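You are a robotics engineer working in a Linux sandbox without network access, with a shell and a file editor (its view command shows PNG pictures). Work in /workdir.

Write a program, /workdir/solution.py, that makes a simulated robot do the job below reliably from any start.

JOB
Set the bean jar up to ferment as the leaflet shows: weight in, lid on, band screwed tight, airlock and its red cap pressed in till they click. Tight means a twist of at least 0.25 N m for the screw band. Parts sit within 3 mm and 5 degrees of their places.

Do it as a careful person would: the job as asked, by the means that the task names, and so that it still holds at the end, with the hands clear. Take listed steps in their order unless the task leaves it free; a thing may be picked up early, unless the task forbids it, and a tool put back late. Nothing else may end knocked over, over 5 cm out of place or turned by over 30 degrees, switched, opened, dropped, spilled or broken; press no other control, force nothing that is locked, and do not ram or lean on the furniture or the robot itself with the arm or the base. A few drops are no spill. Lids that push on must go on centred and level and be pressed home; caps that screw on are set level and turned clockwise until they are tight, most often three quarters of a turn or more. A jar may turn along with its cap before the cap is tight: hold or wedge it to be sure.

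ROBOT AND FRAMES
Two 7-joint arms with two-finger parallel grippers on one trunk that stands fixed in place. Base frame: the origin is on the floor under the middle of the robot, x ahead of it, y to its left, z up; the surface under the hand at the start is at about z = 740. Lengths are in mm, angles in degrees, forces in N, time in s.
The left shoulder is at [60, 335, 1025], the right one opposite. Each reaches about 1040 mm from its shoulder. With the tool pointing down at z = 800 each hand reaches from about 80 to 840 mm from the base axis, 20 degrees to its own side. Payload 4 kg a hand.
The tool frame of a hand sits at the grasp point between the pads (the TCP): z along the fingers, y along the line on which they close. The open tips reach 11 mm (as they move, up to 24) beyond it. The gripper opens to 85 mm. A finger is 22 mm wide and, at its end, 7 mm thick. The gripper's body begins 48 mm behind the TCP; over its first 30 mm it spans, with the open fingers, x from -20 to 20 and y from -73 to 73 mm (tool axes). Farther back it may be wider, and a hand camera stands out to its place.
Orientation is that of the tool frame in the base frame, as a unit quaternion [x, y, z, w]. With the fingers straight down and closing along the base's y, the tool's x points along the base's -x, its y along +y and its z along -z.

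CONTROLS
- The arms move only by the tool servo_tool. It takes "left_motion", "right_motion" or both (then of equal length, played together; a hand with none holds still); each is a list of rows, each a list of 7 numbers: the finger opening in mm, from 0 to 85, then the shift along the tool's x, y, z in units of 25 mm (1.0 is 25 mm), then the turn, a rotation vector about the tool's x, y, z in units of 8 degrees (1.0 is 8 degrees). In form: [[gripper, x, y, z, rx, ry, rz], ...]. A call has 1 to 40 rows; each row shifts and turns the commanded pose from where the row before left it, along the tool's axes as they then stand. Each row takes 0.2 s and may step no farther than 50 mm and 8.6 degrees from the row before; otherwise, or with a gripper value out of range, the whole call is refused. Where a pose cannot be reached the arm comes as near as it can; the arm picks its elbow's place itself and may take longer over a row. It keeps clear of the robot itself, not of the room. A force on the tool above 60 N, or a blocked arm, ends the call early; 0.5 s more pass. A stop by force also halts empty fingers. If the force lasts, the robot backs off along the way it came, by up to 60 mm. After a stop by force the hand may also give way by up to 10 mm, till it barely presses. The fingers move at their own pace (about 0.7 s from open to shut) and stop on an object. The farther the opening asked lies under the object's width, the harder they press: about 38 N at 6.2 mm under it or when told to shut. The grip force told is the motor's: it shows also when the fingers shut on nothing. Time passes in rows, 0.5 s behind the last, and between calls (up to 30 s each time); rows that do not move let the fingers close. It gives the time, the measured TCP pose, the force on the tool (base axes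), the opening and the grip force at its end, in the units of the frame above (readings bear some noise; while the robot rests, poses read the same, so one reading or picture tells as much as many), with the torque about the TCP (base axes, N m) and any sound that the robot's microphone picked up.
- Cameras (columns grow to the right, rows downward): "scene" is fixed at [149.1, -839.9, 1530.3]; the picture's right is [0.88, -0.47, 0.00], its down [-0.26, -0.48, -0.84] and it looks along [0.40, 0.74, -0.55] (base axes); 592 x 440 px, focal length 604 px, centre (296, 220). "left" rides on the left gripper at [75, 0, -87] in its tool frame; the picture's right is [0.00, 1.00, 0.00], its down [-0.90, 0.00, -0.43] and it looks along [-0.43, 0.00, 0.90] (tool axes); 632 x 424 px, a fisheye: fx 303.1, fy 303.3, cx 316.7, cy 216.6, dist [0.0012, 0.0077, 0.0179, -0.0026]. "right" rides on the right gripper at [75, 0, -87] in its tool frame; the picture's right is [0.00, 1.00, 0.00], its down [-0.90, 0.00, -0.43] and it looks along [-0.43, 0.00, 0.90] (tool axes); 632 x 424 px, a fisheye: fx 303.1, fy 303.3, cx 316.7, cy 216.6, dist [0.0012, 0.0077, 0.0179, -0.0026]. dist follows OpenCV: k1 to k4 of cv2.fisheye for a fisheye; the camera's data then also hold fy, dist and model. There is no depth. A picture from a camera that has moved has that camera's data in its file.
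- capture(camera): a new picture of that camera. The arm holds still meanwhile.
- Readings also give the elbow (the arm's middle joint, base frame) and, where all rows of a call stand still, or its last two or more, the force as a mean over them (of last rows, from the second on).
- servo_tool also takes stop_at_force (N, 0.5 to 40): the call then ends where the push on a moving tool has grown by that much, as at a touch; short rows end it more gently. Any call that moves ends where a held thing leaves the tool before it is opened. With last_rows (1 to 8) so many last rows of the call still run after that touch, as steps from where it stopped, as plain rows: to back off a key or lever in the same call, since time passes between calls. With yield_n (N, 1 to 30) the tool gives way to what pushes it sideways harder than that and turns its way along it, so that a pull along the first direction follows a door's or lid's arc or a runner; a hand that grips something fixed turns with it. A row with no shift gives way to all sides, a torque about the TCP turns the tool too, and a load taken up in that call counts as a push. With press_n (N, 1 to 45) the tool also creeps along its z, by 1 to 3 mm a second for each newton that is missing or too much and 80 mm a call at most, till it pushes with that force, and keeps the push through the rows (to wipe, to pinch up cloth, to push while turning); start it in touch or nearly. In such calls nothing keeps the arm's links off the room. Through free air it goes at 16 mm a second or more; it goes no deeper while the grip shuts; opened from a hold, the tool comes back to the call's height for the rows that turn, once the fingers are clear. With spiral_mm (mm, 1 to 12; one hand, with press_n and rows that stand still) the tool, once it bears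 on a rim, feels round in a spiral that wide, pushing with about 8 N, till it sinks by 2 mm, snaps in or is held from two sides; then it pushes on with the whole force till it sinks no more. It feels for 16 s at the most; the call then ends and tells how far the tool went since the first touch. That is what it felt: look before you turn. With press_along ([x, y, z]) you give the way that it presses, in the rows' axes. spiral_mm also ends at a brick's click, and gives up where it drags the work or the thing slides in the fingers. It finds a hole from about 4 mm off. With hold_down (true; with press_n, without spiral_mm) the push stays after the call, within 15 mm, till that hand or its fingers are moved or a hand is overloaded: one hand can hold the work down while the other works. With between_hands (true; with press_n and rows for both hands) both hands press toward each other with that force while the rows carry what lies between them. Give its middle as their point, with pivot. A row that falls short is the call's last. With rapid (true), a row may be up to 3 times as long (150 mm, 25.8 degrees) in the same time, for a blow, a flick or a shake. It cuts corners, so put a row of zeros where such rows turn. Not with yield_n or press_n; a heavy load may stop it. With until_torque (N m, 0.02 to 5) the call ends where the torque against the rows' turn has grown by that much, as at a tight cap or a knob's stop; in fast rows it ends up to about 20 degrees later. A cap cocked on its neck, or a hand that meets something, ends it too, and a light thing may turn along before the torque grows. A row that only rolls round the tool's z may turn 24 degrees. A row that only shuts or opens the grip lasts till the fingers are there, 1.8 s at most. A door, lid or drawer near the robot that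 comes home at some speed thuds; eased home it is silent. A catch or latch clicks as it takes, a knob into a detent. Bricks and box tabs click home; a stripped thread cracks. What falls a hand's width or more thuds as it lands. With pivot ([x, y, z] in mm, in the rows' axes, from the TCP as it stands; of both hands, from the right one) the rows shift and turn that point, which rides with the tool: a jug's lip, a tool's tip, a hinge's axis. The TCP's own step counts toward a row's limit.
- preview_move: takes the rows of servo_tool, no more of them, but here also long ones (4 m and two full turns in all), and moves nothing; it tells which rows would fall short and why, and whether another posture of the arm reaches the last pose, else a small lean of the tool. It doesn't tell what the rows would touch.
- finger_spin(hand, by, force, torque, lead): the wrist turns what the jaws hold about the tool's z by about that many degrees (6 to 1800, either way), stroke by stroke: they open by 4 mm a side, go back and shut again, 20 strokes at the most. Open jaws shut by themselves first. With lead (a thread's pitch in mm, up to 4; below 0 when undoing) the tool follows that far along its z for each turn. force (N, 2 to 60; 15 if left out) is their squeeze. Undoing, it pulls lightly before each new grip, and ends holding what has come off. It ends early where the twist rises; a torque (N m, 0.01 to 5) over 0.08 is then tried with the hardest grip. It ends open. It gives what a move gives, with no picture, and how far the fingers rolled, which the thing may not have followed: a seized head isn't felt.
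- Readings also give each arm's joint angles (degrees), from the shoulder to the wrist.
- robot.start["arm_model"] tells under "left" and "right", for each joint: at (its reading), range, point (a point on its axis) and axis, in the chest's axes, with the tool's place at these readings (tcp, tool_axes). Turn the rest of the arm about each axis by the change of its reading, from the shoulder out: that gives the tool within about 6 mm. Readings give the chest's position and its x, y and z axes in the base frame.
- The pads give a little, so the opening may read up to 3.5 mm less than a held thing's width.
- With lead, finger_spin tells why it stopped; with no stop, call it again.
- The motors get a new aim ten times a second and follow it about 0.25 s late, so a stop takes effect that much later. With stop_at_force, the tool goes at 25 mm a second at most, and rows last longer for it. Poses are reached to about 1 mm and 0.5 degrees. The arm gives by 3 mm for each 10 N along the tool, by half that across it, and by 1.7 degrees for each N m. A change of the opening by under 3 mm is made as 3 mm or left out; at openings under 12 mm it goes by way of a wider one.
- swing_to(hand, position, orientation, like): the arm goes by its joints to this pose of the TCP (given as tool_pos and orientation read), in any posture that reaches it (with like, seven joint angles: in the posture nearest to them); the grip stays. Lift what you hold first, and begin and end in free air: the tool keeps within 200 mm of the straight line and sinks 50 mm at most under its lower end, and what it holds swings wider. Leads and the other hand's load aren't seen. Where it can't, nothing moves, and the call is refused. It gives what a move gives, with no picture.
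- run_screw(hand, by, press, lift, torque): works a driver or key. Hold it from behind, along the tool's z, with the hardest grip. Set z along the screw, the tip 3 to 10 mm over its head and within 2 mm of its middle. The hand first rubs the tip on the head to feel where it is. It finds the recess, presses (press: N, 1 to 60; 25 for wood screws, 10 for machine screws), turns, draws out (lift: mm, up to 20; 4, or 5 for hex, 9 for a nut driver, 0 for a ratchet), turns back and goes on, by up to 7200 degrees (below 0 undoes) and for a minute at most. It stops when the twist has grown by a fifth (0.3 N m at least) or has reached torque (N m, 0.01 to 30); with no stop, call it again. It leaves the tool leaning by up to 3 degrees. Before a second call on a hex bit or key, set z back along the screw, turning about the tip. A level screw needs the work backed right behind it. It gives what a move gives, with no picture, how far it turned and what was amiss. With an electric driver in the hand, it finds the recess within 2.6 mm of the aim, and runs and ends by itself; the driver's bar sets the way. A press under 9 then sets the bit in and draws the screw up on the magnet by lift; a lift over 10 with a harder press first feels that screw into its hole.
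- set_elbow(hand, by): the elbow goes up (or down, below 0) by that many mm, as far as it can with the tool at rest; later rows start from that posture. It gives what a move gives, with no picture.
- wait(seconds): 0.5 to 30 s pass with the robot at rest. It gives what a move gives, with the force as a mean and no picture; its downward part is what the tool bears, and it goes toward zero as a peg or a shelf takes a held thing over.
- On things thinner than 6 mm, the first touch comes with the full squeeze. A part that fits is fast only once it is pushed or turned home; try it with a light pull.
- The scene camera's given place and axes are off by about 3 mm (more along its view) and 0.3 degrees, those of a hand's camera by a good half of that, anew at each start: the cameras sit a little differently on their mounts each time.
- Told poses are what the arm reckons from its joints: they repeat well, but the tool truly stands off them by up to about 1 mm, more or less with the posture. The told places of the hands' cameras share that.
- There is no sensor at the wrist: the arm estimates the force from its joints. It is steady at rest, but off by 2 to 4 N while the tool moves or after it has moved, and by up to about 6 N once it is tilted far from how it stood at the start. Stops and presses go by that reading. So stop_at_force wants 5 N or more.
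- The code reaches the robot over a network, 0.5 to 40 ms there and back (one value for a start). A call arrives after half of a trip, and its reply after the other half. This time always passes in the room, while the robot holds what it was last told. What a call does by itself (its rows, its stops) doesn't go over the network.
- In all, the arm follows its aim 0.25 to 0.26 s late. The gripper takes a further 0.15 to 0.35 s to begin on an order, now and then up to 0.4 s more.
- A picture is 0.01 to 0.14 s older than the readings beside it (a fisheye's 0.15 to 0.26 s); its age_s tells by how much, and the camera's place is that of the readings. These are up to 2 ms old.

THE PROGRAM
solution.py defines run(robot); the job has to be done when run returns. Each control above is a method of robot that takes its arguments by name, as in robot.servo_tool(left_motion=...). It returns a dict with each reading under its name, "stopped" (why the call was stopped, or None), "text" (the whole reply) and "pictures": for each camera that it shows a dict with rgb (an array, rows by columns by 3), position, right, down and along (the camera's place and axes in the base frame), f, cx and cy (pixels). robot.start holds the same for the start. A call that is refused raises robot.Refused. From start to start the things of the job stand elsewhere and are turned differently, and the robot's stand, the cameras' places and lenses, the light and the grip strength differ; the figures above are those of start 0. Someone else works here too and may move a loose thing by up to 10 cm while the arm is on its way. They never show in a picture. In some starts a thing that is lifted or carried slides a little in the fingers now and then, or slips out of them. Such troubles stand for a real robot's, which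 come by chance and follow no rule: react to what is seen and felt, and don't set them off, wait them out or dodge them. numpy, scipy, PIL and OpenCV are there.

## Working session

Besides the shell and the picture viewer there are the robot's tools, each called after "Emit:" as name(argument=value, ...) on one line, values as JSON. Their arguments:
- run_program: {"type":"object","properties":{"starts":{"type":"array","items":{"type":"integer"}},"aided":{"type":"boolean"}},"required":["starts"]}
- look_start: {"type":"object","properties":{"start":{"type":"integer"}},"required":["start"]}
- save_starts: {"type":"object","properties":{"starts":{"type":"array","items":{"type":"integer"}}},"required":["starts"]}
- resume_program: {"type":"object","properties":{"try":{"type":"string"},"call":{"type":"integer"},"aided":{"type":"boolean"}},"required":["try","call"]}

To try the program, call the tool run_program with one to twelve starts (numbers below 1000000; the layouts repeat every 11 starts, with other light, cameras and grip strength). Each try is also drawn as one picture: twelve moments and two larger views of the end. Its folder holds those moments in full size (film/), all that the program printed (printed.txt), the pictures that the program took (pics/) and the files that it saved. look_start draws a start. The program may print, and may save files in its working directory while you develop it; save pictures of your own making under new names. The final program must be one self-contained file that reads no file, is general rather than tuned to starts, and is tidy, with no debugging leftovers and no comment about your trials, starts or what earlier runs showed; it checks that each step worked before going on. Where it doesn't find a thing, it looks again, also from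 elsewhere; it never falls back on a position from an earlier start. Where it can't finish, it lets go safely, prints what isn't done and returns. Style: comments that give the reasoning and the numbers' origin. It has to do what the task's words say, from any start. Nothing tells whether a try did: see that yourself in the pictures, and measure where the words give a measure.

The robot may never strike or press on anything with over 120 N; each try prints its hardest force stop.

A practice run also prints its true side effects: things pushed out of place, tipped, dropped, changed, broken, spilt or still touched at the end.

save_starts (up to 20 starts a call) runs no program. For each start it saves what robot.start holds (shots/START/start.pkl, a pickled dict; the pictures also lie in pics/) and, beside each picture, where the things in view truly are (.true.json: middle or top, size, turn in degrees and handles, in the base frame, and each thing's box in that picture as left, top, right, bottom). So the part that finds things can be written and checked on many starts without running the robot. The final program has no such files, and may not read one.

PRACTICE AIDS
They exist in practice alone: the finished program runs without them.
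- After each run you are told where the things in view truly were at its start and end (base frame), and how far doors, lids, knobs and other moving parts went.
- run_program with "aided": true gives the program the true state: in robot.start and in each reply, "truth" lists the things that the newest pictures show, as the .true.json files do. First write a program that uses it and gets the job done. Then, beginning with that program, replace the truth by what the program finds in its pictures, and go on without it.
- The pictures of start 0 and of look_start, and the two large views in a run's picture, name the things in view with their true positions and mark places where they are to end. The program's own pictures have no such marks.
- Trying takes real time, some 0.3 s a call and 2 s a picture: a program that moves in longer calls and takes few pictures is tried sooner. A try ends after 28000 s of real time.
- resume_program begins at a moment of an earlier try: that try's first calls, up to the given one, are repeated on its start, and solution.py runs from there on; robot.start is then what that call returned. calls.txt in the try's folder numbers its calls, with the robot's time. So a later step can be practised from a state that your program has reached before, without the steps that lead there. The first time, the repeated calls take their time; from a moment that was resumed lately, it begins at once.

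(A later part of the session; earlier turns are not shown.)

```bash
cd /workdir && cat src/d_job.py | head -520
```

```text
# ---------------------------------------------------------------- the job

# How a part is held: its width between the pads, the height on it that the finger
# tips come down to, where its axis should point in the tool frame, and by how many
# degrees it may miss that. The weight allows least: the fingers follow it into the jar.
Grip = namedtuple("Grip", "width tips axis leeway")
GRIPS = {WEIGHT: Grip(14.5, 13, -UP, 4), LID: Grip(20, 11, -UP, 13), BAND: Grip(62, 4.5, -UP, 13),
         AIRLOCK: Grip(32, 42, vec(1, 0, 0), 13), CAP: Grip(38, 3.5, -UP, 13)}

# The height of a part's foot: on what it would land if it missed, once it has entered,
# and when it is home. The jar's rim is at 875 and its beans reach to 842.
Seat = namedtuple("Seat", "missed entered home")
SEATS = {WEIGHT: Seat(875, 842, 842), LID: Seat(875, 869, 869), BAND: Seat(875, 869, 862.5),
         AIRLOCK: Seat(892, 883, 874), CAP: Seat(967, 958, 956)}
COVERS = {LID: WEIGHT, BAND: LID}       # the loose part that lies under each of these

# The right hand takes the jar from this azimuth, which lies mid-range for its wrist;
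# the left hand comes from above with its camera turned away from the right one's.
SIDE = 70
LEVEL = tool_frame(SIDE, 90, SIDE)
OVER_JAR = tool_frame(SIDE - 90)
WORK_SPOT = vec(480, -40, TABLE)        # both hands reach over it with their fingers down
# The right hand's way from fingers down to fingers level, by the joints: it leads through
# a straight wrist, which by the arm's model keeps the tool within 40 mm of these poses.
WRIST_FLIP = [(vec(520, -350, 950), tool_frame(0, 20, 0)), (vec(600, -350, 980), tool_frame(15, 50, 15)),
              (vec(470, -300, 950), LEVEL)]
# Places (ahead, outward) from which a hand camera, taken together, sees all the table that its arm reaches.
STATIONS = [(600, 170), (460, 170), (380, 250), (380, 520), (660, 450), (720, 150), (600, 0), (440, 0)]
LIKELY = 0.55            # a match in a plan above this is worth a closer look
FOUND = 0.75             # above this it is the thing itself
MATCH = 0.45             # so is a fit with this share of its outline
LEAN = 48                # the most that a hand can lean at the table, with its camera underneath
TOUCH = 7                # N; the force reading wanders by 4 N in a move
ATTEMPTS = 8             # for each step


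def foot_of(shape, pose):
    return pose.centre - pose.axis * shape.height / 2


class Job:
    def __init__(self, robot):
        readings = dict(robot.start)
        self.left, self.right = self.arms = [Arm(robot, readings, side) for side in ("left", "right")]
        self.left.other, self.right.other = self.right, self.left
        self.first_views = {arm: arm.view(robot.start) for arm in self.arms}
        self.places = {}                    # where each loose thing was last seen
        self.disturbed = set()              # the parts that may no longer lie the usual way up
        self.mounted = []                   # the parts that are on the jar, or are taken to be
        self.boards = self.leaflet = np.zeros((0, 3))
        self.jar = self.jar_home = None     # the middle of the jar, now and where it was picked up
        self.jar_in_doubt = False

    # ------------------------------------------------------------ getting about

    def obstacles(self, arm, but=None):
        things = [(shape, pose) for shape, pose in self.places.items() if shape is not but]
        if self.jar is not None and not arm.holds(JAR):
            things += [(JAR, Pose(self.jar, UP))]
            things += [(shape, shape.resting(self.jar, SEATS[shape].entered)) for shape in self.mounted]
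        return np.vstack([self.leaflet, arm.other.cloud(), *(shape.cloud(pose) for shape, pose in things)])

    def travel(self, arm, position, rotation):
        """Takes the hand to a pose, and the arm into the posture that suits it."""
        if abs(arm.reading("joint angles")[0]) > 100 and not arm.level:
            # A shoulder that is turned half round and bent backward soon meets its stop. At rest the
            # upper arm is nearly upright, so that swinging it round moves the tool by only 100 mm.
            self.steer(arm, *arm.rest)
            arm.swing(*arm.rest)
        if arm.level != is_level(rotation):
            first, *others = WRIST_FLIP[::-1 if arm.level else 1]
            self.travel(arm, *first)
            try:
                for pose in others:
                    arm.swing(*pose)
            except Trouble:
                # Rows cannot go on from a straight wrist, so it swings back to fingers down.
                for pose in WRIST_FLIP[1::-1]:
                    arm.swing(*pose)
                raise
        elif (not arm.level and min(lean_of(arm.rotation), lean_of(rotation)) > 20
              and angle(arm.rotation[:, 2], rotation[:, 2]) > 40):
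            # The short way from one lean to another may lead through a straight wrist too.
            down = turn_onto(arm.rotation[:, 2], -UP) @ arm.rotation
            self.steer(arm, arm.within_reach(arm.position + 20 * UP, down), down)
        self.steer(arm, position, rotation)

    def steer(self, arm, position, rotation):
        """Moves the hand by the lowest way that keeps 20 mm from everything."""
        boxes, points = arm.boxes(), self.obstacles(arm)

        def room(poses):
            return min(min(clearance(boxes, *pose, points), lowest(boxes, *pose) - BOARD) for pose in poses)

        if room([(position, rotation)]) < 3:
            raise Unreachable(f"there is no room for the {arm.side} hand where it is needed")
        wanted = min(20, room([(arm.position, arm.rotation), (position, rotation)]) - 2)
        # A part that slips out keeps the hand's speed and rolls on, so it is carried at 75 mm/s.
        routes, step = [], 15 if arm.load else 40
        for height in (0, 860, 920, 980, 1040, 1100):
            corners = [vec(*end[:2], height) for end in (arm.position, position) if end[2] < height - 5]
            poses = [(arm.within_reach(*pose), pose[1]) for pose in arm.course(corners + [position], rotation, step)]
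            routes.append((min(room(poses), wanted), poses))
            if routes[-1][0] == wanted:
                break
        gap, poses = max(routes, key=lambda route: route[0])
        if gap < min(wanted, 5):
            raise Unreachable(f"the {arm.side} hand finds no free way")
        arm.follow(poses)
        arm.mind_elbow()

    def park(self, arm):
        self.travel(arm, *arm.rest)

    def free_spot(self, near, others):
        """A place on the bare table, near the given one, with room for a hand around it."""
        spots = near + np.mgrid[-60:41:10, -70:71:10, 0:1].reshape(3, -1).T
        room = np.zeros(len(spots))
        for points, wanted in (([pose.centre for pose in self.places.values()] + others, 170), (self.boards, 60)):
            if len(points):
                room = np.minimum(room, np.linalg.norm((spots[:, None] - points)[..., :2], axis=2).min(1) - wanted)
        return spots[np.argmax(room - 0.3 * np.linalg.norm(spots - near, axis=1))]

    # ------------------------------------------------------------ finding things

    def overlook(self, arm, x, y):
        """A view straight down from over (x, y); the camera looks 25 degrees off the fingers."""
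        position = vec(x, y, 1020)
        bearing = arm.bearing(position)
        rotation = tool_frame(bearing, 25, bearing)
        self.travel(arm, arm.within_reach(position, rotation), rotation)
        return arm.look()

    def survey(self):
        """Calibrates the hand cameras and notes where everything lies."""
        views = []
        for arm, first in self.first_views.items():
            arm.cast = first.cast
            second = self.overlook(arm, 640, 170 * arm.outward)
            mounts = [mount for mount in map(measure_mount, (first, second)) if mount is not None]
            arm.mount = np.mean(mounts, 0) if mounts else None
            views.append(View(second.picture, second.hands, arm.mount, arm.cast))
        plan = Plan(views)
        self.boards, self.leaflet = plan.boards(), plan.leaflet()
        for shape in GRIPS:
            found = plan.find(shape)
            if found.support > FOUND:
                self.places[shape] = found
        jar = self.matches(plan, JAR)[0]
        self.jar = jar.centre if jar.support > 0.3 else None

    def matches(self, plan, shape):
        """The thing's rough places in a plan, best first. What shows of the jar from above
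        is the widest part on it."""
        for part in (BAND, LID, WEIGHT):
            if shape is JAR and part in self.mounted:
                found = plan.find(part, SEATS[part].home - BOARD)
                return [Fit(*JAR.resting(found.centre, TABLE), found.support)]
        return plan.matches(shape, any_way=shape in self.disturbed)

    def search(self, arm, shape):
        """Looks for a thing from one place after another and yields where it may be: a clear
        match at once, and in the end the doubtful ones, likeliest first."""
        stations, leads = list(STATIONS), []
        # The leaflet's white edge and the drawings along it pass for parts.
        ruled_out = list(self.leaflet[self.leaflet[:, 2] < BOARD])
        while stations or leads:
            if stations:
                x, y = stations.pop(0)
                with suppress(Unreachable):
                    view = self.overlook(arm, x, y * arm.outward)
                    leads += self.matches(Plan([view], jar=None if shape is JAR else self.jar), shape)
            leads = [lead for lead in leads
                     if lead.support > LIKELY and all(norm((lead.centre - at) * FLAT) > 40 for at in ruled_out)]
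            best = max(leads, key=support_of, default=None)
            if best and (best.support > 0.9 or not stations):
                ruled_out.append(best.centre)
                yield best

    def close_views(self, arm, place, variant):
        """Two views of a place from 190 mm off and 110 mm apart, which gives its depth
        to about 1 mm. Each variant looks from another side."""
        boxes, points, bearing = arm.boxes(), self.obstacles(arm), arm.bearing(place)
        for distance in (80, 130, 190):
            for roll in np.roll([0, 40, -40, 80, -80], -variant):
                for lean in (0, 12, 24, 36):
                    rotation = tool_frame(bearing + roll, lean, bearing)
                    ends = [place + rotation @ [0, aside, -distance] for aside in (-55, 55)]
                    if all(arm.chain.at_ease(end, rotation) and lowest(boxes, end, rotation) > BOARD + 30
                           and clearance(boxes, end, rotation, points) > 20 for end in ends):
                        views = []
                        for end in sorted(ends, key=lambda end: norm(end - arm.position)):
                            self.travel(arm, end, rotation)
                            views.append(arm.look())
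                        return views
        raise Unreachable(f"the {arm.side} hand cannot get a close look")

    def locate(self, arm, shape):
        """The exact pose of a loose part."""
        known = [self.places[shape]] if shape in self.places else []
        for lead in itertools.chain(known, self.search(arm, shape)):
            self.places[shape] = lead
            with suppress(Unreachable):
                for variant in range(3):
                    found = self.look_closely(arm, shape, variant) if shape in self.places else None
                    if found and found.support > MATCH:
                        self.places[shape] = self.settled(shape, found)
                        return self.places[shape]
            self.places.pop(shape, None)
        raise Unreachable(f"the {shape.name} is not made out anywhere")

    def look_closely(self, arm, shape, variant):
        """Fits the part in two close views of where it was last seen. If it is not there,
        this only notes its new place, or forgets the old one, and gives None."""
        guesses = [self.places[shape]]
        expected = guesses[0].centre
        views = self.close_views(arm, expected, variant)
        if expected[2] < BOARD + 60:
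            # Anything may have been moved by 100 mm since it was last seen.
            plan = Plan(views, around(expected, 130), self.jar)
            peg = plan.find(PEG)
            if peg.support > 0.6 and arm is self.right:
                self.places[PEG] = peg
            for other, last in list(self.places.items()):
                found = self.matches(plan, other)[0]
                if found.support > FOUND and norm((found.centre - last.centre) * FLAT) < 130:
                    self.places[other] = found
            matches = self.matches(plan, shape)
            self.places[shape] = best = matches[0]
            if best.support < LIKELY:
                del self.places[shape]
            if best.support < LIKELY or norm((best.centre - expected) * FLAT) > 35:
                return None
            guesses = [guess for guess in matches[:1 if shape is AIRLOCK else None]
                       if norm((guess.centre - best.centre) * FLAT) < 25]
        return max((fit(shape, guess, views, shift=(5, 5, 4), tilt=(10, 10, 10)) for guess in guesses), key=merit_of)

    @staticmethod
    def settled(shape, pose):
        """A part that is nearly at rest on the table or a board is exactly so."""
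        for tilt in shape.rests:
            for ground in (TABLE, BOARD):
                rest = shape.resting(pose.centre, ground, tilt, azimuth_of(pose.axis))
                if angle(pose.axis, rest.axis) < 4 and norm(pose.centre - rest.centre) < 3:
                    return rest
        return Pose(pose.centre, pose.axis)

    # ------------------------------------------------------------ picking up

    def plan_grasp(self, arm, shape, pose):
        """The best way to take the part: position and rotation of the hand, the width between
        its pads and the room to leave it. A part that has tumbled is taken by its widest
        section, with the hand as far round toward its top as it gets."""
        grip, points = GRIPS[shape], self.obstacles(arm, but=shape)
        bearing, frame = arm.bearing(pose.centre), frame_of(pose.axis)
        tumbled = shape is not AIRLOCK and angle(pose.axis, UP) > 60
        width = 2 * shape.radius if tumbled else grip.width
        wanted = 90 if shape is AIRLOCK else 0
        options = []
        # The pads close across the axis; roll turns them round it, pitch tips the hand over it.
        for roll in range(0, 360, 10):
            y = frame @ heading(roll)
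            for pitch in range(-180, 180, 6):
                z = turn(y, pitch) @ -pose.axis
                rotation = np.column_stack([np.cross(y, z), y, z])
                lean, askew = lean_of(rotation), angle(pose.axis @ rotation, grip.axis)
                if lean < LEAN + 1 and (tumbled or abs(abs(pitch) - wanted) < 61):
                    # A part that is held askew has to be set down and taken again.
                    cost = (askew + 40 * (askew > grip.leeway) + 0.3 * lean + 20 * abs(y[2])
                            + 0.04 * angle(rotation[:, 0] * FLAT, heading(bearing)))
                    options.append((cost, pitch, rotation))
        best = (np.inf,)
        shut, ground = hand_boxes(width), shape.cloud(pose)[:, 2].min()
        waist = shape.corners[shape.corners[:, 0] > shape.radius - 1, 1].mean()
        for cost, pitch, rotation in sorted(options, key=lambda option: option[0]):
            if cost >= best[0]:
                break
            # The point on the axis that the pads' last 12 mm (airlock: 20 mm) are centred on.
            # It lies high enough for their lowest corner to pass over the ground or the lid's disc.
            depth = 10 if shape is AIRLOCK else 6
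            if tumbled:
                anchor = pose.centre + waist * pose.axis
                anchor[2] = max(anchor[2], ground + 3 + np.abs(rotation[2]) @ [11, 0, depth])
            else:
                anchor = foot_of(shape, pose) + pose.axis * (grip.tips + np.abs(heading(pitch)) @ [depth, 11, 0])
            # Beside a board, the tips may have to stay up to 5 mm higher to clear it.
            for higher in (0, 2, 5):
                position = anchor - rotation[:, 2] * (tip_reach(width) - depth + higher)
                if not arm.chain.at_ease(position, rotation):
                    break
                if min(lowest(shut, position, rotation) - TABLE, clearance(shut, position, rotation, self.boards)) < 2:
                    continue
                for play in (18, 9):
                    boxes = hand_boxes(width + play)
                    gap = min(clearance(boxes, position - back * rotation[:, 2], rotation, points)
                              for back in (0, 25, 55))
                    total = cost + 5 * higher + (18 - play) + 3 * max(12 - gap, 0)
                    if gap > 1 and total < best[0]:
                        best = total, position, rotation, width, play
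                break
        if len(best) == 1:
            raise Unreachable(f"the {arm.side} hand cannot get at the {shape.name}")
        return best[1:]

    def grasp(self, arm, shape):
        pose = self.locate(arm, shape)
        position, rotation, width, play = self.plan_grasp(arm, shape, pose)
        arm.fingers(width + play)
        self.travel(arm, position - 55 * rotation[:, 2], rotation)
        # Two last looks, since the part may be moved while the hand is on its way. Stray edges
        # make up a tenth of an outline at most; neighbours and shadows may hide two thirds of one.
        for goal in (arm.position, position):
            if arm.move(goal, step=5, touch=TOUCH + 3):
                raise Trouble(f"the fingers met something on their way to the {shape.name}")
            seen = fit(shape, pose, [arm.look()], shift=(1, 1, 0.7), tilt=(1, 1, 1))
            if seen.support < 0.2 or norm(seen.centre - pose.centre) > 4:
                raise Trouble(f"the {shape.name} is no longer where it was")
        arm.fingers(0)
        if not arm.spans(width):
            raise Trouble(f"the fingers have no hold on the {shape.name}")
        arm.hold(shape, seen)
        del self.places[shape]
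        arm.move(arm.within_reach(arm.position + 55 * UP, rotation), step=15)

    def lies_straight(self, arm, view):
        """Measures how the part sits in the fingers, where it can slide and swivel only
        along the pads, and tells whether it can be put on the jar like that."""
        shape = arm.load[0]
        grip = GRIPS[shape]
        fits = {slack: fit(shape, arm.holding(), [view], shift=(slack, 0.3, slack), tilt=(2 * slack, 0.5, 2 * slack),
                           axes=arm.rotation) for slack in (0.5, 2, 6)}
        # Mostly it has not moved, so a looser fit has to earn its slack with that many more edge points.
        found = fits[max(fits, key=lambda slack: fits[slack].merit - slack)]
        if found.support < MATCH:
            return False
        arm.hold(shape, found)
        return arm.spans(grip.width) and angle(arm.load[1].axis, grip.axis) < grip.leeway + 3

    def pick_up(self, arm, shape):
        """Ends with the part held the way that it is put on the jar. One that lies upside
        down takes two or three turns by way of the table."""
        for _ in range(5):
            try:
                if arm.load is None:
                    self.grasp(arm, shape)
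            finally:
                self.disturbed.add(shape)
            if arm.holds(shape) and self.lies_straight(arm, arm.look()):
                return
            self.put_down(arm)
        raise Trouble(f"the {shape.name} does not come to lie straight in the fingers")

    def make_room(self, arm, shape):
        """Takes away what may keep the hand from a part: the other hand, and any part
        that lies so near it that a finger, 22 mm wide, may not fit between them."""
        self.leave_jar()
        if shape in self.places and not arm.load:
            points = shape.cloud(self.places[shape])
            for other in GRIPS:
                near = other in self.places and cdist(points, other.cloud(self.places[other])).min() < 25
                if near and other is not shape:
                    self.disturbed.add(other)
                    self.grasp(arm, other)
                    self.put_down(arm)

    def put_down(self, arm):
        """Lays the held part on the bare table, as nearly the usual way up as the hand can lean.
        It leans sideways, so that it can come back from the other side and turn the part on."""
        shape, held = arm.load
        width, boxes, points = arm.measured()[2], arm.boxes(), self.obstacles(arm)
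        spots = [self.free_spot(vec(500, y * arm.outward, TABLE), [self.jar]) for y in (260, 400, 130)]
        options = []
        for (rank, spot), roll in itertools.product(enumerate(spots), range(-180, 180, 20)):
            rotation = tool_frame(arm.bearing(spot) + roll)
            axis = rotation @ held.axis
            usual = axis * FLAT if shape is AIRLOCK else UP
            # Tilted by under 55 degrees, any part falls onto its foot. If that is out of reach,
            # it is laid at the next tilt at which it rests, so that it does not topple and roll.
            tilt = max(angle(axis, usual) - LEAN, 0)
            if tilt > 55:
                tilt = max(tilt, min(rest for rest in shape.rests if rest > tilt - 20))
            rotation = turn(np.cross(axis, usual), angle(axis, usual) - tilt) @ rotation
            # The move ends at a touch, 4 mm too low for the part or with the hand still 2 mm clear.
            part = shape.cloud(Pose(rotation @ held.centre, rotation @ held.axis))[:, 2].min()
            hand = lowest(hand_boxes(width), np.zeros(3), rotation)
            position = spot - rotation @ held.centre * FLAT - min(part + 4, hand - 2) * UP
            if all(arm.chain.at_ease(at, rotation) and clearance(boxes, at, rotation, points) > 20
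                   for at in (position, position + 55 * UP)):
                cost = 200 * rank + abs(roll) + 400 * abs((axis - usual) @ heading(arm.bearing(spot)))
                options.append((cost, position, rotation))
        if not options:
            raise Trouble(f"there is no room to lay the {shape.name} down")
        _, position, rotation = min(options, key=lambda option: option[0])
        self.travel(arm, position + 55 * UP, rotation)
        arm.move(position, step=3, touch=TOUCH)
        self.places[shape] = arm.holding()
        arm.fingers(width + 18)
        arm.shift(-50 * rotation[:, 2])

    # ------------------------------------------------------------ the jar

    def jar_marks(self):
        """What tells the jar's place, best first, as (shape, its middle's height over the jar's).
        The glass is faint, so what is already on the jar serves as its mark."""
        marks = [(JAR, TABLE)] if LID not in self.mounted else []
        if LID in self.mounted and AIRLOCK not in self.mounted:
            marks += [(GROMMET, SEATS[AIRLOCK].missed - GROMMET.height)]
        if BAND in self.mounted:
            marks += [(BAND, SEATS[BAND].home)]
        return [(shape, foot - TABLE + (shape.height - JAR.height) / 2) for shape, foot in marks]

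    def sight_jar(self, views, place):
        """Measures where the jar stands, near that place, and tells whether it is there."""
        for shape, rise in self.jar_marks():
            guess = Pose(JAR.resting(place, TABLE).centre + rise * UP, UP)
            found = fit(shape, guess, views, shift=(2.5, 2.5, 0.5), tilt=(0.2, 0.2, 0.2))
            if found.support > 0.35:
                self.jar, self.jar_in_doubt = JAR.resting(found.centre, TABLE).centre, False
                return True
        # A jar that is held cannot have gone anywhere.
        self.jar_in_doubt = not self.right.holds(JAR)
        return not self.jar_in_doubt

    def top_views(self, arm, variant):
        top = SEATS[CAP if AIRLOCK in self.mounted else LID].missed
        return self.close_views(arm, vec(*self.jar[:2], top), variant)

    def find_jar(self, arm, variant=0):
        """Finds the jar from above and gives two close views of its top."""
        lost, leads = self.jar is None, self.search(arm, JAR)
        for variant in range(variant, variant + 4):
            if lost:
                lead = next(leads, None)
                if lead is None:
                    break
                self.jar = lead.centre
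            before, views = self.jar, self.top_views(arm, variant)
            rough = self.matches(Plan(views, around(before, 130)), JAR)[0].centre
            lost = not (self.sight_jar(views, rough) or self.sight_jar(views, before))
            if not lost and norm(self.jar - before) < 30:
                return views
        raise Trouble("the jar is not made out")

    def take_jar(self, pitch):
        """The right hand takes the jar by its side. At a pitch of 72 degrees it passes over
        the parts on the boards; at 90 it leaves the most room over the jar's mouth."""
        arm, rotation = self.right, tool_frame(SIDE, pitch, SIDE)

        def grip(back):
            # At 832 the pads lie just under the jar's shoulder, so that it hangs upright from them.
            return vec(*self.jar[:2], 832) - (back + (5 if pitch < 90 else 9)) * heading(SIDE)

        arm.fingers(85)
        self.travel(arm, grip(90), rotation)
        # A finger tips the jar with less force than the arm can feel, so between two looks
        # it goes 20 mm at most once it is near; the jar rocks back from that.
        for back in (55, 37, 18, 0):
            if not self.sight_jar([arm.look()], self.jar):
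                raise Trouble("the jar is no longer where it was")
            if arm.move(grip(back), step=5, touch=TOUCH + 3):
                raise Trouble("the fingers met something on their way to the jar")
        arm.fingers(0)
        if not arm.spans(2 * JAR.radius):
            raise Trouble("the fingers have no hold on the jar")
        arm.hold(JAR, Pose(self.jar, UP))
        self.jar = arm.holding().centre

    def set_jar_down(self):
        """Lowers the jar onto the table, first righting it if it has swivelled in the fingers."""
        arm = self.right
        (shape, rise), held = self.jar_marks()[0], arm.holding()
        found = fit(shape, Pose(held.centre + rise * held.axis, held.axis), [arm.look()],
                    shift=(8, 0.3, 4), tilt=(6, 0.5, 6), axes=arm.rotation)
        if found.support > MATCH and angle(found.axis, UP) > 3:
            arm.hold(JAR, Pose(found.centre - rise * found.axis, found.axis))
            arm.move(arm.position, turn_onto(found.axis, UP) @ arm.rotation)
        arm.shift((TABLE - 3 - foot_of(JAR, arm.holding())[2]) * UP, step=2, touch=TOUCH)
        self.jar = JAR.resting(arm.holding().centre, TABLE).centre

    def release_jar(self):
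        arm = self.right
        if foot_of(JAR, arm.holding())[2] > TABLE + 3:
            self.set_jar_down()
        arm.fingers(85)
        arm.shift(-75 * heading(SIDE))

    def move_jar(self, place):
        """Carries the jar to the place, 14 mm over whatever lies on its way."""
        arm = self.right
        self.take_jar(72)
        if self.jar_home is None:
            self.jar_home = self.jar
        points = np.vstack([self.boards, *(shape.cloud(pose) for shape, pose in self.places.items())])
        way = np.linspace(self.jar, place, 30)[:, None, :2]
        passed = np.linalg.norm(way - points[:, :2], axis=2).min(0) < JAR.radius + 8
        arm.shift((points[passed, 2].max(initial=TABLE) + 14 - TABLE) * UP, step=5)
        arm.shift((place - self.jar) * FLAT, step=15)
        self.release_jar()

    def hold_jar(self):
        """Ends with the right hand round the jar, at a spot where the left hand works over it."""
        self.park(self.left)
        self.find_jar(self.right)
        spot = self.free_spot(WORK_SPOT, [])
        if norm((spot - self.jar) * FLAT) > 25:
            self.move_jar(spot)
        self.take_jar(90)

    def leave_jar(self):
        self.park(self.left)
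        if self.right.holds(JAR):
            self.release_jar()
        self.park(self.right)

    def return_jar(self):
        if self.jar_home is not None:
            self.find_jar(self.right)
            if norm(self.jar - self.jar_home) > 25:
```

```bash
cd /workdir && sed -n 520,770p src/d_job.py
```

```text
            if norm(self.jar - self.jar_home) > 25:
                self.move_jar(self.jar_home)
                self.find_jar(self.right)

    # ------------------------------------------------------------ putting on

    def aim(self, shape, view):
        """Where the part has to come down. The airlock may lean by a degree, which moves its
        rim by more than the 0.6 mm that the cap allows, so the cap is aimed at the rim itself."""
        if not self.sight_jar([view], self.jar):
            raise Trouble("the jar is no longer where it was")
        if shape in COVERS:
            # A last look at what is about to be covered: a cocked lid would keep the band off its thread.
            under = COVERS[shape]
            found = fit(under, under.resting(self.jar, SEATS[under].home), [view], shift=(2, 2, 2), tilt=(10, 10, 10))
            if found.support < MATCH or angle(found.axis, UP) > 7:
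                self.mounted.remove(under)
                self.places[under] = found
                raise Trouble(f"the {under.name} no longer lies level in its place")
        if shape is CAP:
            guess = AIRLOCK.resting(self.jar, SEATS[AIRLOCK].home)
            found = fit(AIRLOCK, guess, [view], shift=(1, 1, 0.5), tilt=(1, 1, 1))
            if found.support > 0.8:
                return found.centre + found.axis * AIRLOCK.height / 2
        return self.jar

    def hover(self, arm, height, rotation):
        """Brings the held part's foot to that height near the jar, and gives a view of both."""
        shape = arm.load[0]
        # Drawn back by about its offset, the camera is over the jar and the part is out of its
        # way. Right on the axis, the airlock's rim hides the lid, which is as white as the rim.
        # A level hand needs only 5 mm to see the grommet past its own palm.
        back = 5 * rotation[:, 2] if shape is AIRLOCK else (75 if shape is CAP else 60) * rotation[:, 0]
        # The airlock can slide down by 45 mm and still hang in the fingers. Its stem would then
        # sweep the jar over, so it comes and goes that much higher.
        for spare in (45, 0) if shape is AIRLOCK else (0,):
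            position = shape.resting(self.jar - back, height + spare).centre - rotation @ arm.load[1].centre
            self.travel(arm, position, rotation)
            view = arm.look()
            if not self.lies_straight(arm, view):
                arm.shift((45 - spare) * UP)
                self.put_down(arm)
                raise Trouble(f"the {shape.name} has shifted in the fingers")
        return view

    def put_on(self, arm):
        """Lowers the held part into its place. The height at which it stops tells whether
        it went in; if not, all is measured again and it is tried a little aside."""
        shape = arm.load[0]
        seat = SEATS[shape]
        nominal = {AIRLOCK: LEVEL, CAP: tool_frame(0)}.get(shape, OVER_JAR)
        over = SEATS[AIRLOCK if shape is BAND else shape].missed + 8
        # Steps of the golden angle fill a disc of 2 mm evenly, about 1.2 mm apart: the cap's play.
        for miss in (0, *range(9)):
            nudge = 0.7 * np.sqrt(miss) * heading(137.5 * miss)
            view = self.hover(arm, over + 15, nominal)
            aim, held = self.aim(shape, view) + nudge, arm.load[1]
            rotation = turn_onto(nominal @ held.axis, UP) @ nominal
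            start = shape.resting(aim, over).centre - rotation @ held.centre
            arm.follow(arm.course([start + 6 * UP, start], rotation, step=12))
            # The arm stops up to 1 mm from where it is told; that much is made up.
            arm.shift((aim - foot_of(shape, arm.holding())) * FLAT)
            arm.shift((seat.entered - 4 - foot_of(shape, arm.holding())[2]) * UP, step=2, touch=TOUCH)
            if foot_of(shape, arm.holding())[2] < seat.entered + min(0.45 * (seat.missed - seat.entered), 5):
                return
            arm.move(start + 10 * UP, step=5)
        raise Trouble(f"the {shape.name} does not go into its place")

    def press(self, arm, force, depth):
        """Pushes down until it clicks, the force is reached or the tool has sunk by depth.
        The arm is a spring of about 2 N a mm, so 2 mm steps raise the push gently."""
        start, height = arm.position, arm.measured()[0][2]
        rest = arm.reading("contact_force")[2]
        while (not arm.clicked and arm.reading("contact_force")[2] - rest < force
               and height - arm.measured()[0][2] < depth and start[2] - arm.position[2] < depth + 35):
            arm.shift(-2 * UP, pressing=True)
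        sunk = height - arm.measured()[0][2]
        arm.move(start - (sunk - 1.5) * UP, step=4, pressing=True)

    def let_go(self, arm):
        """Leaves the part on the jar. A push fit is first pressed as hard as the pads bear without
        sliding, so that it stands by itself; often that makes it click."""
        shape = arm.load[0]
        if shape in (AIRLOCK, CAP):
            self.press(arm, *((22, 12) if shape is AIRLOCK else (15, 4)))
        self.mounted.append(shape)
        # Inside the jar's mouth the fingers have only 5 mm to open by.
        arm.fingers(GRIPS[shape].width + (5 if shape is WEIGHT else 16))
        self.back_off(arm)

    def check_seat(self, arm, shape, fastened):
        """Checks by sight that the part stands on the jar's axis, home if it is fastened. One
        that is neither seated nor fastened counts as loose again, where it was seen, if it was."""
        seat = SEATS[shape]
        play = 0 if fastened else (seat.entered - seat.home) / 2
        # The limits are 3 mm and 5 degrees, plus what a fit errs by. A push fit may lean until it is pressed.
        lean = 12 if arm is self.right and not fastened else 7
        for variant in range(2):
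            views = self.top_views(arm, variant) if arm is self.left else self.find_jar(arm, variant)
            wanted = shape.resting(self.jar, seat.home + play)
            found = fit(shape, wanted, views, shift=(2, 2, 2 + play), tilt=(3, 3, 3))
            off = foot_of(shape, found) - foot_of(shape, wanted)
            in_place = norm(off * FLAT) < 4 and abs(off[2]) < 3.5 + play and angle(found.axis, UP) < lean
            if found.support > 0.3 and in_place:
                return
        if not fastened:
            self.mounted.remove(shape)
            if shape is not AIRLOCK:
                guess = Plan(views, around(self.jar, 40)).find(shape, seat.missed - BOARD)
                found = max(found, fit(shape, guess, views, shift=(5, 5, 8), tilt=(15, 15, 15)), key=support_of)
            if found.support > MATCH:
                self.places[shape] = found
        raise Trouble(f"the {shape.name} does not sit on the jar as it should")

    def stack(self, shape):
        """Puts the part on the jar, from wherever it is by now."""
        arm = self.right if shape in (AIRLOCK, CAP) else self.left
        if shape not in self.mounted:
            if shape in COVERS and COVERS[shape] not in self.mounted:
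                self.stack(COVERS[shape])
            try:
                self.pick_up(arm, shape)
            except Unreachable:
                self.make_room(arm, shape)
                raise
            arm.clicked = False
            self.put_on(arm)
            self.let_go(arm)
        self.check_seat(arm, shape, fastened=arm.clicked)

    def tighten(self):
        """Sets the band on and screws it down, while the right hand keeps the jar from turning."""
        arm = self.left
        self.stack(BAND)
        if not self.right.holds(JAR):
            self.hold_jar()
        position = vec(*self.jar[:2], SEATS[BAND].entered + 5 + tip_reach(GRIPS[BAND].width))
        self.travel(arm, position + 40 * UP, OVER_JAR)
        arm.fingers(76)
        if arm.move(position, step=5, touch=TOUCH + 3):
            raise Trouble("the fingers met something on their way to the band")
        # The thread's pitch is 4 mm, and 900 degrees are more than it has. 0.45 N m at the
        # wrist leaves a margin over the 0.25 asked for.
        reply = arm.call("finger_spin", hand=arm.side, by=900, force=30, torque=0.45, lead=4)
        arm.take_over()
        arm.fingers(85)
        self.back_off(arm)
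        if "torque asked" not in str(reply["stopped"]):
            raise Trouble("the band has not come tight")
        self.check_seat(arm, BAND, fastened=True)

    def click_in(self, shape):
        """Puts a push fit on the jar. If it has not clicked by then, the finger tips press
        on its top with up to 51 N: the 45 N of the stiffest fit, plus what the reading errs by."""
        arm = self.right
        self.stack(shape)
        if not arm.clicked:
            # The tips stand on the airlock's rim, or near the middle of the cap.
            opening = 22 if shape is AIRLOCK else 14
            position = vec(*self.jar[:2], SEATS[shape].entered + shape.height + tip_reach(opening))
            self.travel(arm, position + 25 * UP, tool_frame(0))
            arm.fingers(opening)
            if not arm.move(position - 14 * UP, step=2, touch=TOUCH) and not arm.clicked:
                raise Trouble(f"the finger tips missed the {shape.name}")
            self.press(arm, 51, 14)
            self.back_off(arm)
            self.check_seat(arm, shape, fastened=True)

    # ------------------------------------------------------------ when something goes wrong

    def back_off(self, arm):
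        """Draws the hand out of wherever it is, and opens it fully if it is empty."""
        if not arm.load and arm.opening == 0:
            arm.fingers(arm.measured()[2] + 16)
        if arm.level:
            arm.shift(45 * UP if arm.load else -70 * arm.rotation[:, 2] * FLAT)
        else:
            arm.move(arm.within_reach(arm.position + 60 * UP, arm.rotation), step=10)
        if not arm.load:
            arm.fingers(85)

    def recover(self):
        """After a step has failed: gets the hands clear and takes stock."""
        for arm in self.arms:
            arm.take_over()
            if arm.lost:
                (shape, place), arm.lost = arm.lost, None
                if shape is JAR:
                    self.jar, self.jar_in_doubt = JAR.resting(place, TABLE).centre, True
                elif norm((place - self.jar) * FLAT) < 40:
                    self.mounted.append(shape)
                else:
                    self.places[shape] = shape.resting(place, BOARD)
            if arm.holds(JAR):
                if foot_of(JAR, arm.holding())[2] > TABLE + 3 or angle(arm.rotation[:, 2], LEVEL[:, 2]) > 3:
                    self.release_jar()
            elif clearance(arm.boxes(), arm.position, arm.rotation, self.obstacles(arm)) < 20 or arm.position[2] < 800:
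                self.back_off(arm)
            elif not arm.load:
                arm.fingers(85)
        if self.jar_in_doubt:
            self.free_hands()
            self.park(self.left)
            self.find_jar(self.right)

    def free_hands(self):
        for arm in self.arms:
            if arm.load and not arm.holds(JAR):
                self.put_down(arm)

    def manage(self, step, attempts=ATTEMPTS):
        """Tries a step until it works, and tells whether it did."""
        for attempt in range(attempts):
            try:
                if attempt:
                    self.recover()
                step()
                return True
            except Trouble as trouble:
                print(f"Trouble: {trouble}.")
        return False


def run(robot):
    job = Job(robot)
    steps = [("look over the table", job.survey),
             ("take hold of the jar", job.hold_jar),
             ("put the weight in", lambda: job.stack(WEIGHT)),
             ("put the lid on", lambda: job.stack(LID)),
             ("screw the band on tight", job.tighten),
             ("clear the way for the airlock", job.leave_jar),
             ("press the airlock in", lambda: job.click_in(AIRLOCK)),
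             ("press the red cap on", lambda: job.click_in(CAP))]
    undone = []
    for name, step in steps:
        if undone or not job.manage(step):
            undone.append(name)
    # Done or not, nothing stays in the hands and the jar goes back to where it stood.
    ending = [("get the hands clear", job.recover), ("lay the held part down", job.free_hands),
              ("let go of the jar", job.leave_jar)] if undone else []
    ending += [("put the jar back", job.return_jar), ("draw the hands back", job.leave_jar)]
    undone += [name for name, step in ending if not job.manage(step, 4)]
    print("Not done: " + ", ".join(undone) + "." if undone else "Done: the jar is set up to ferment.")
```

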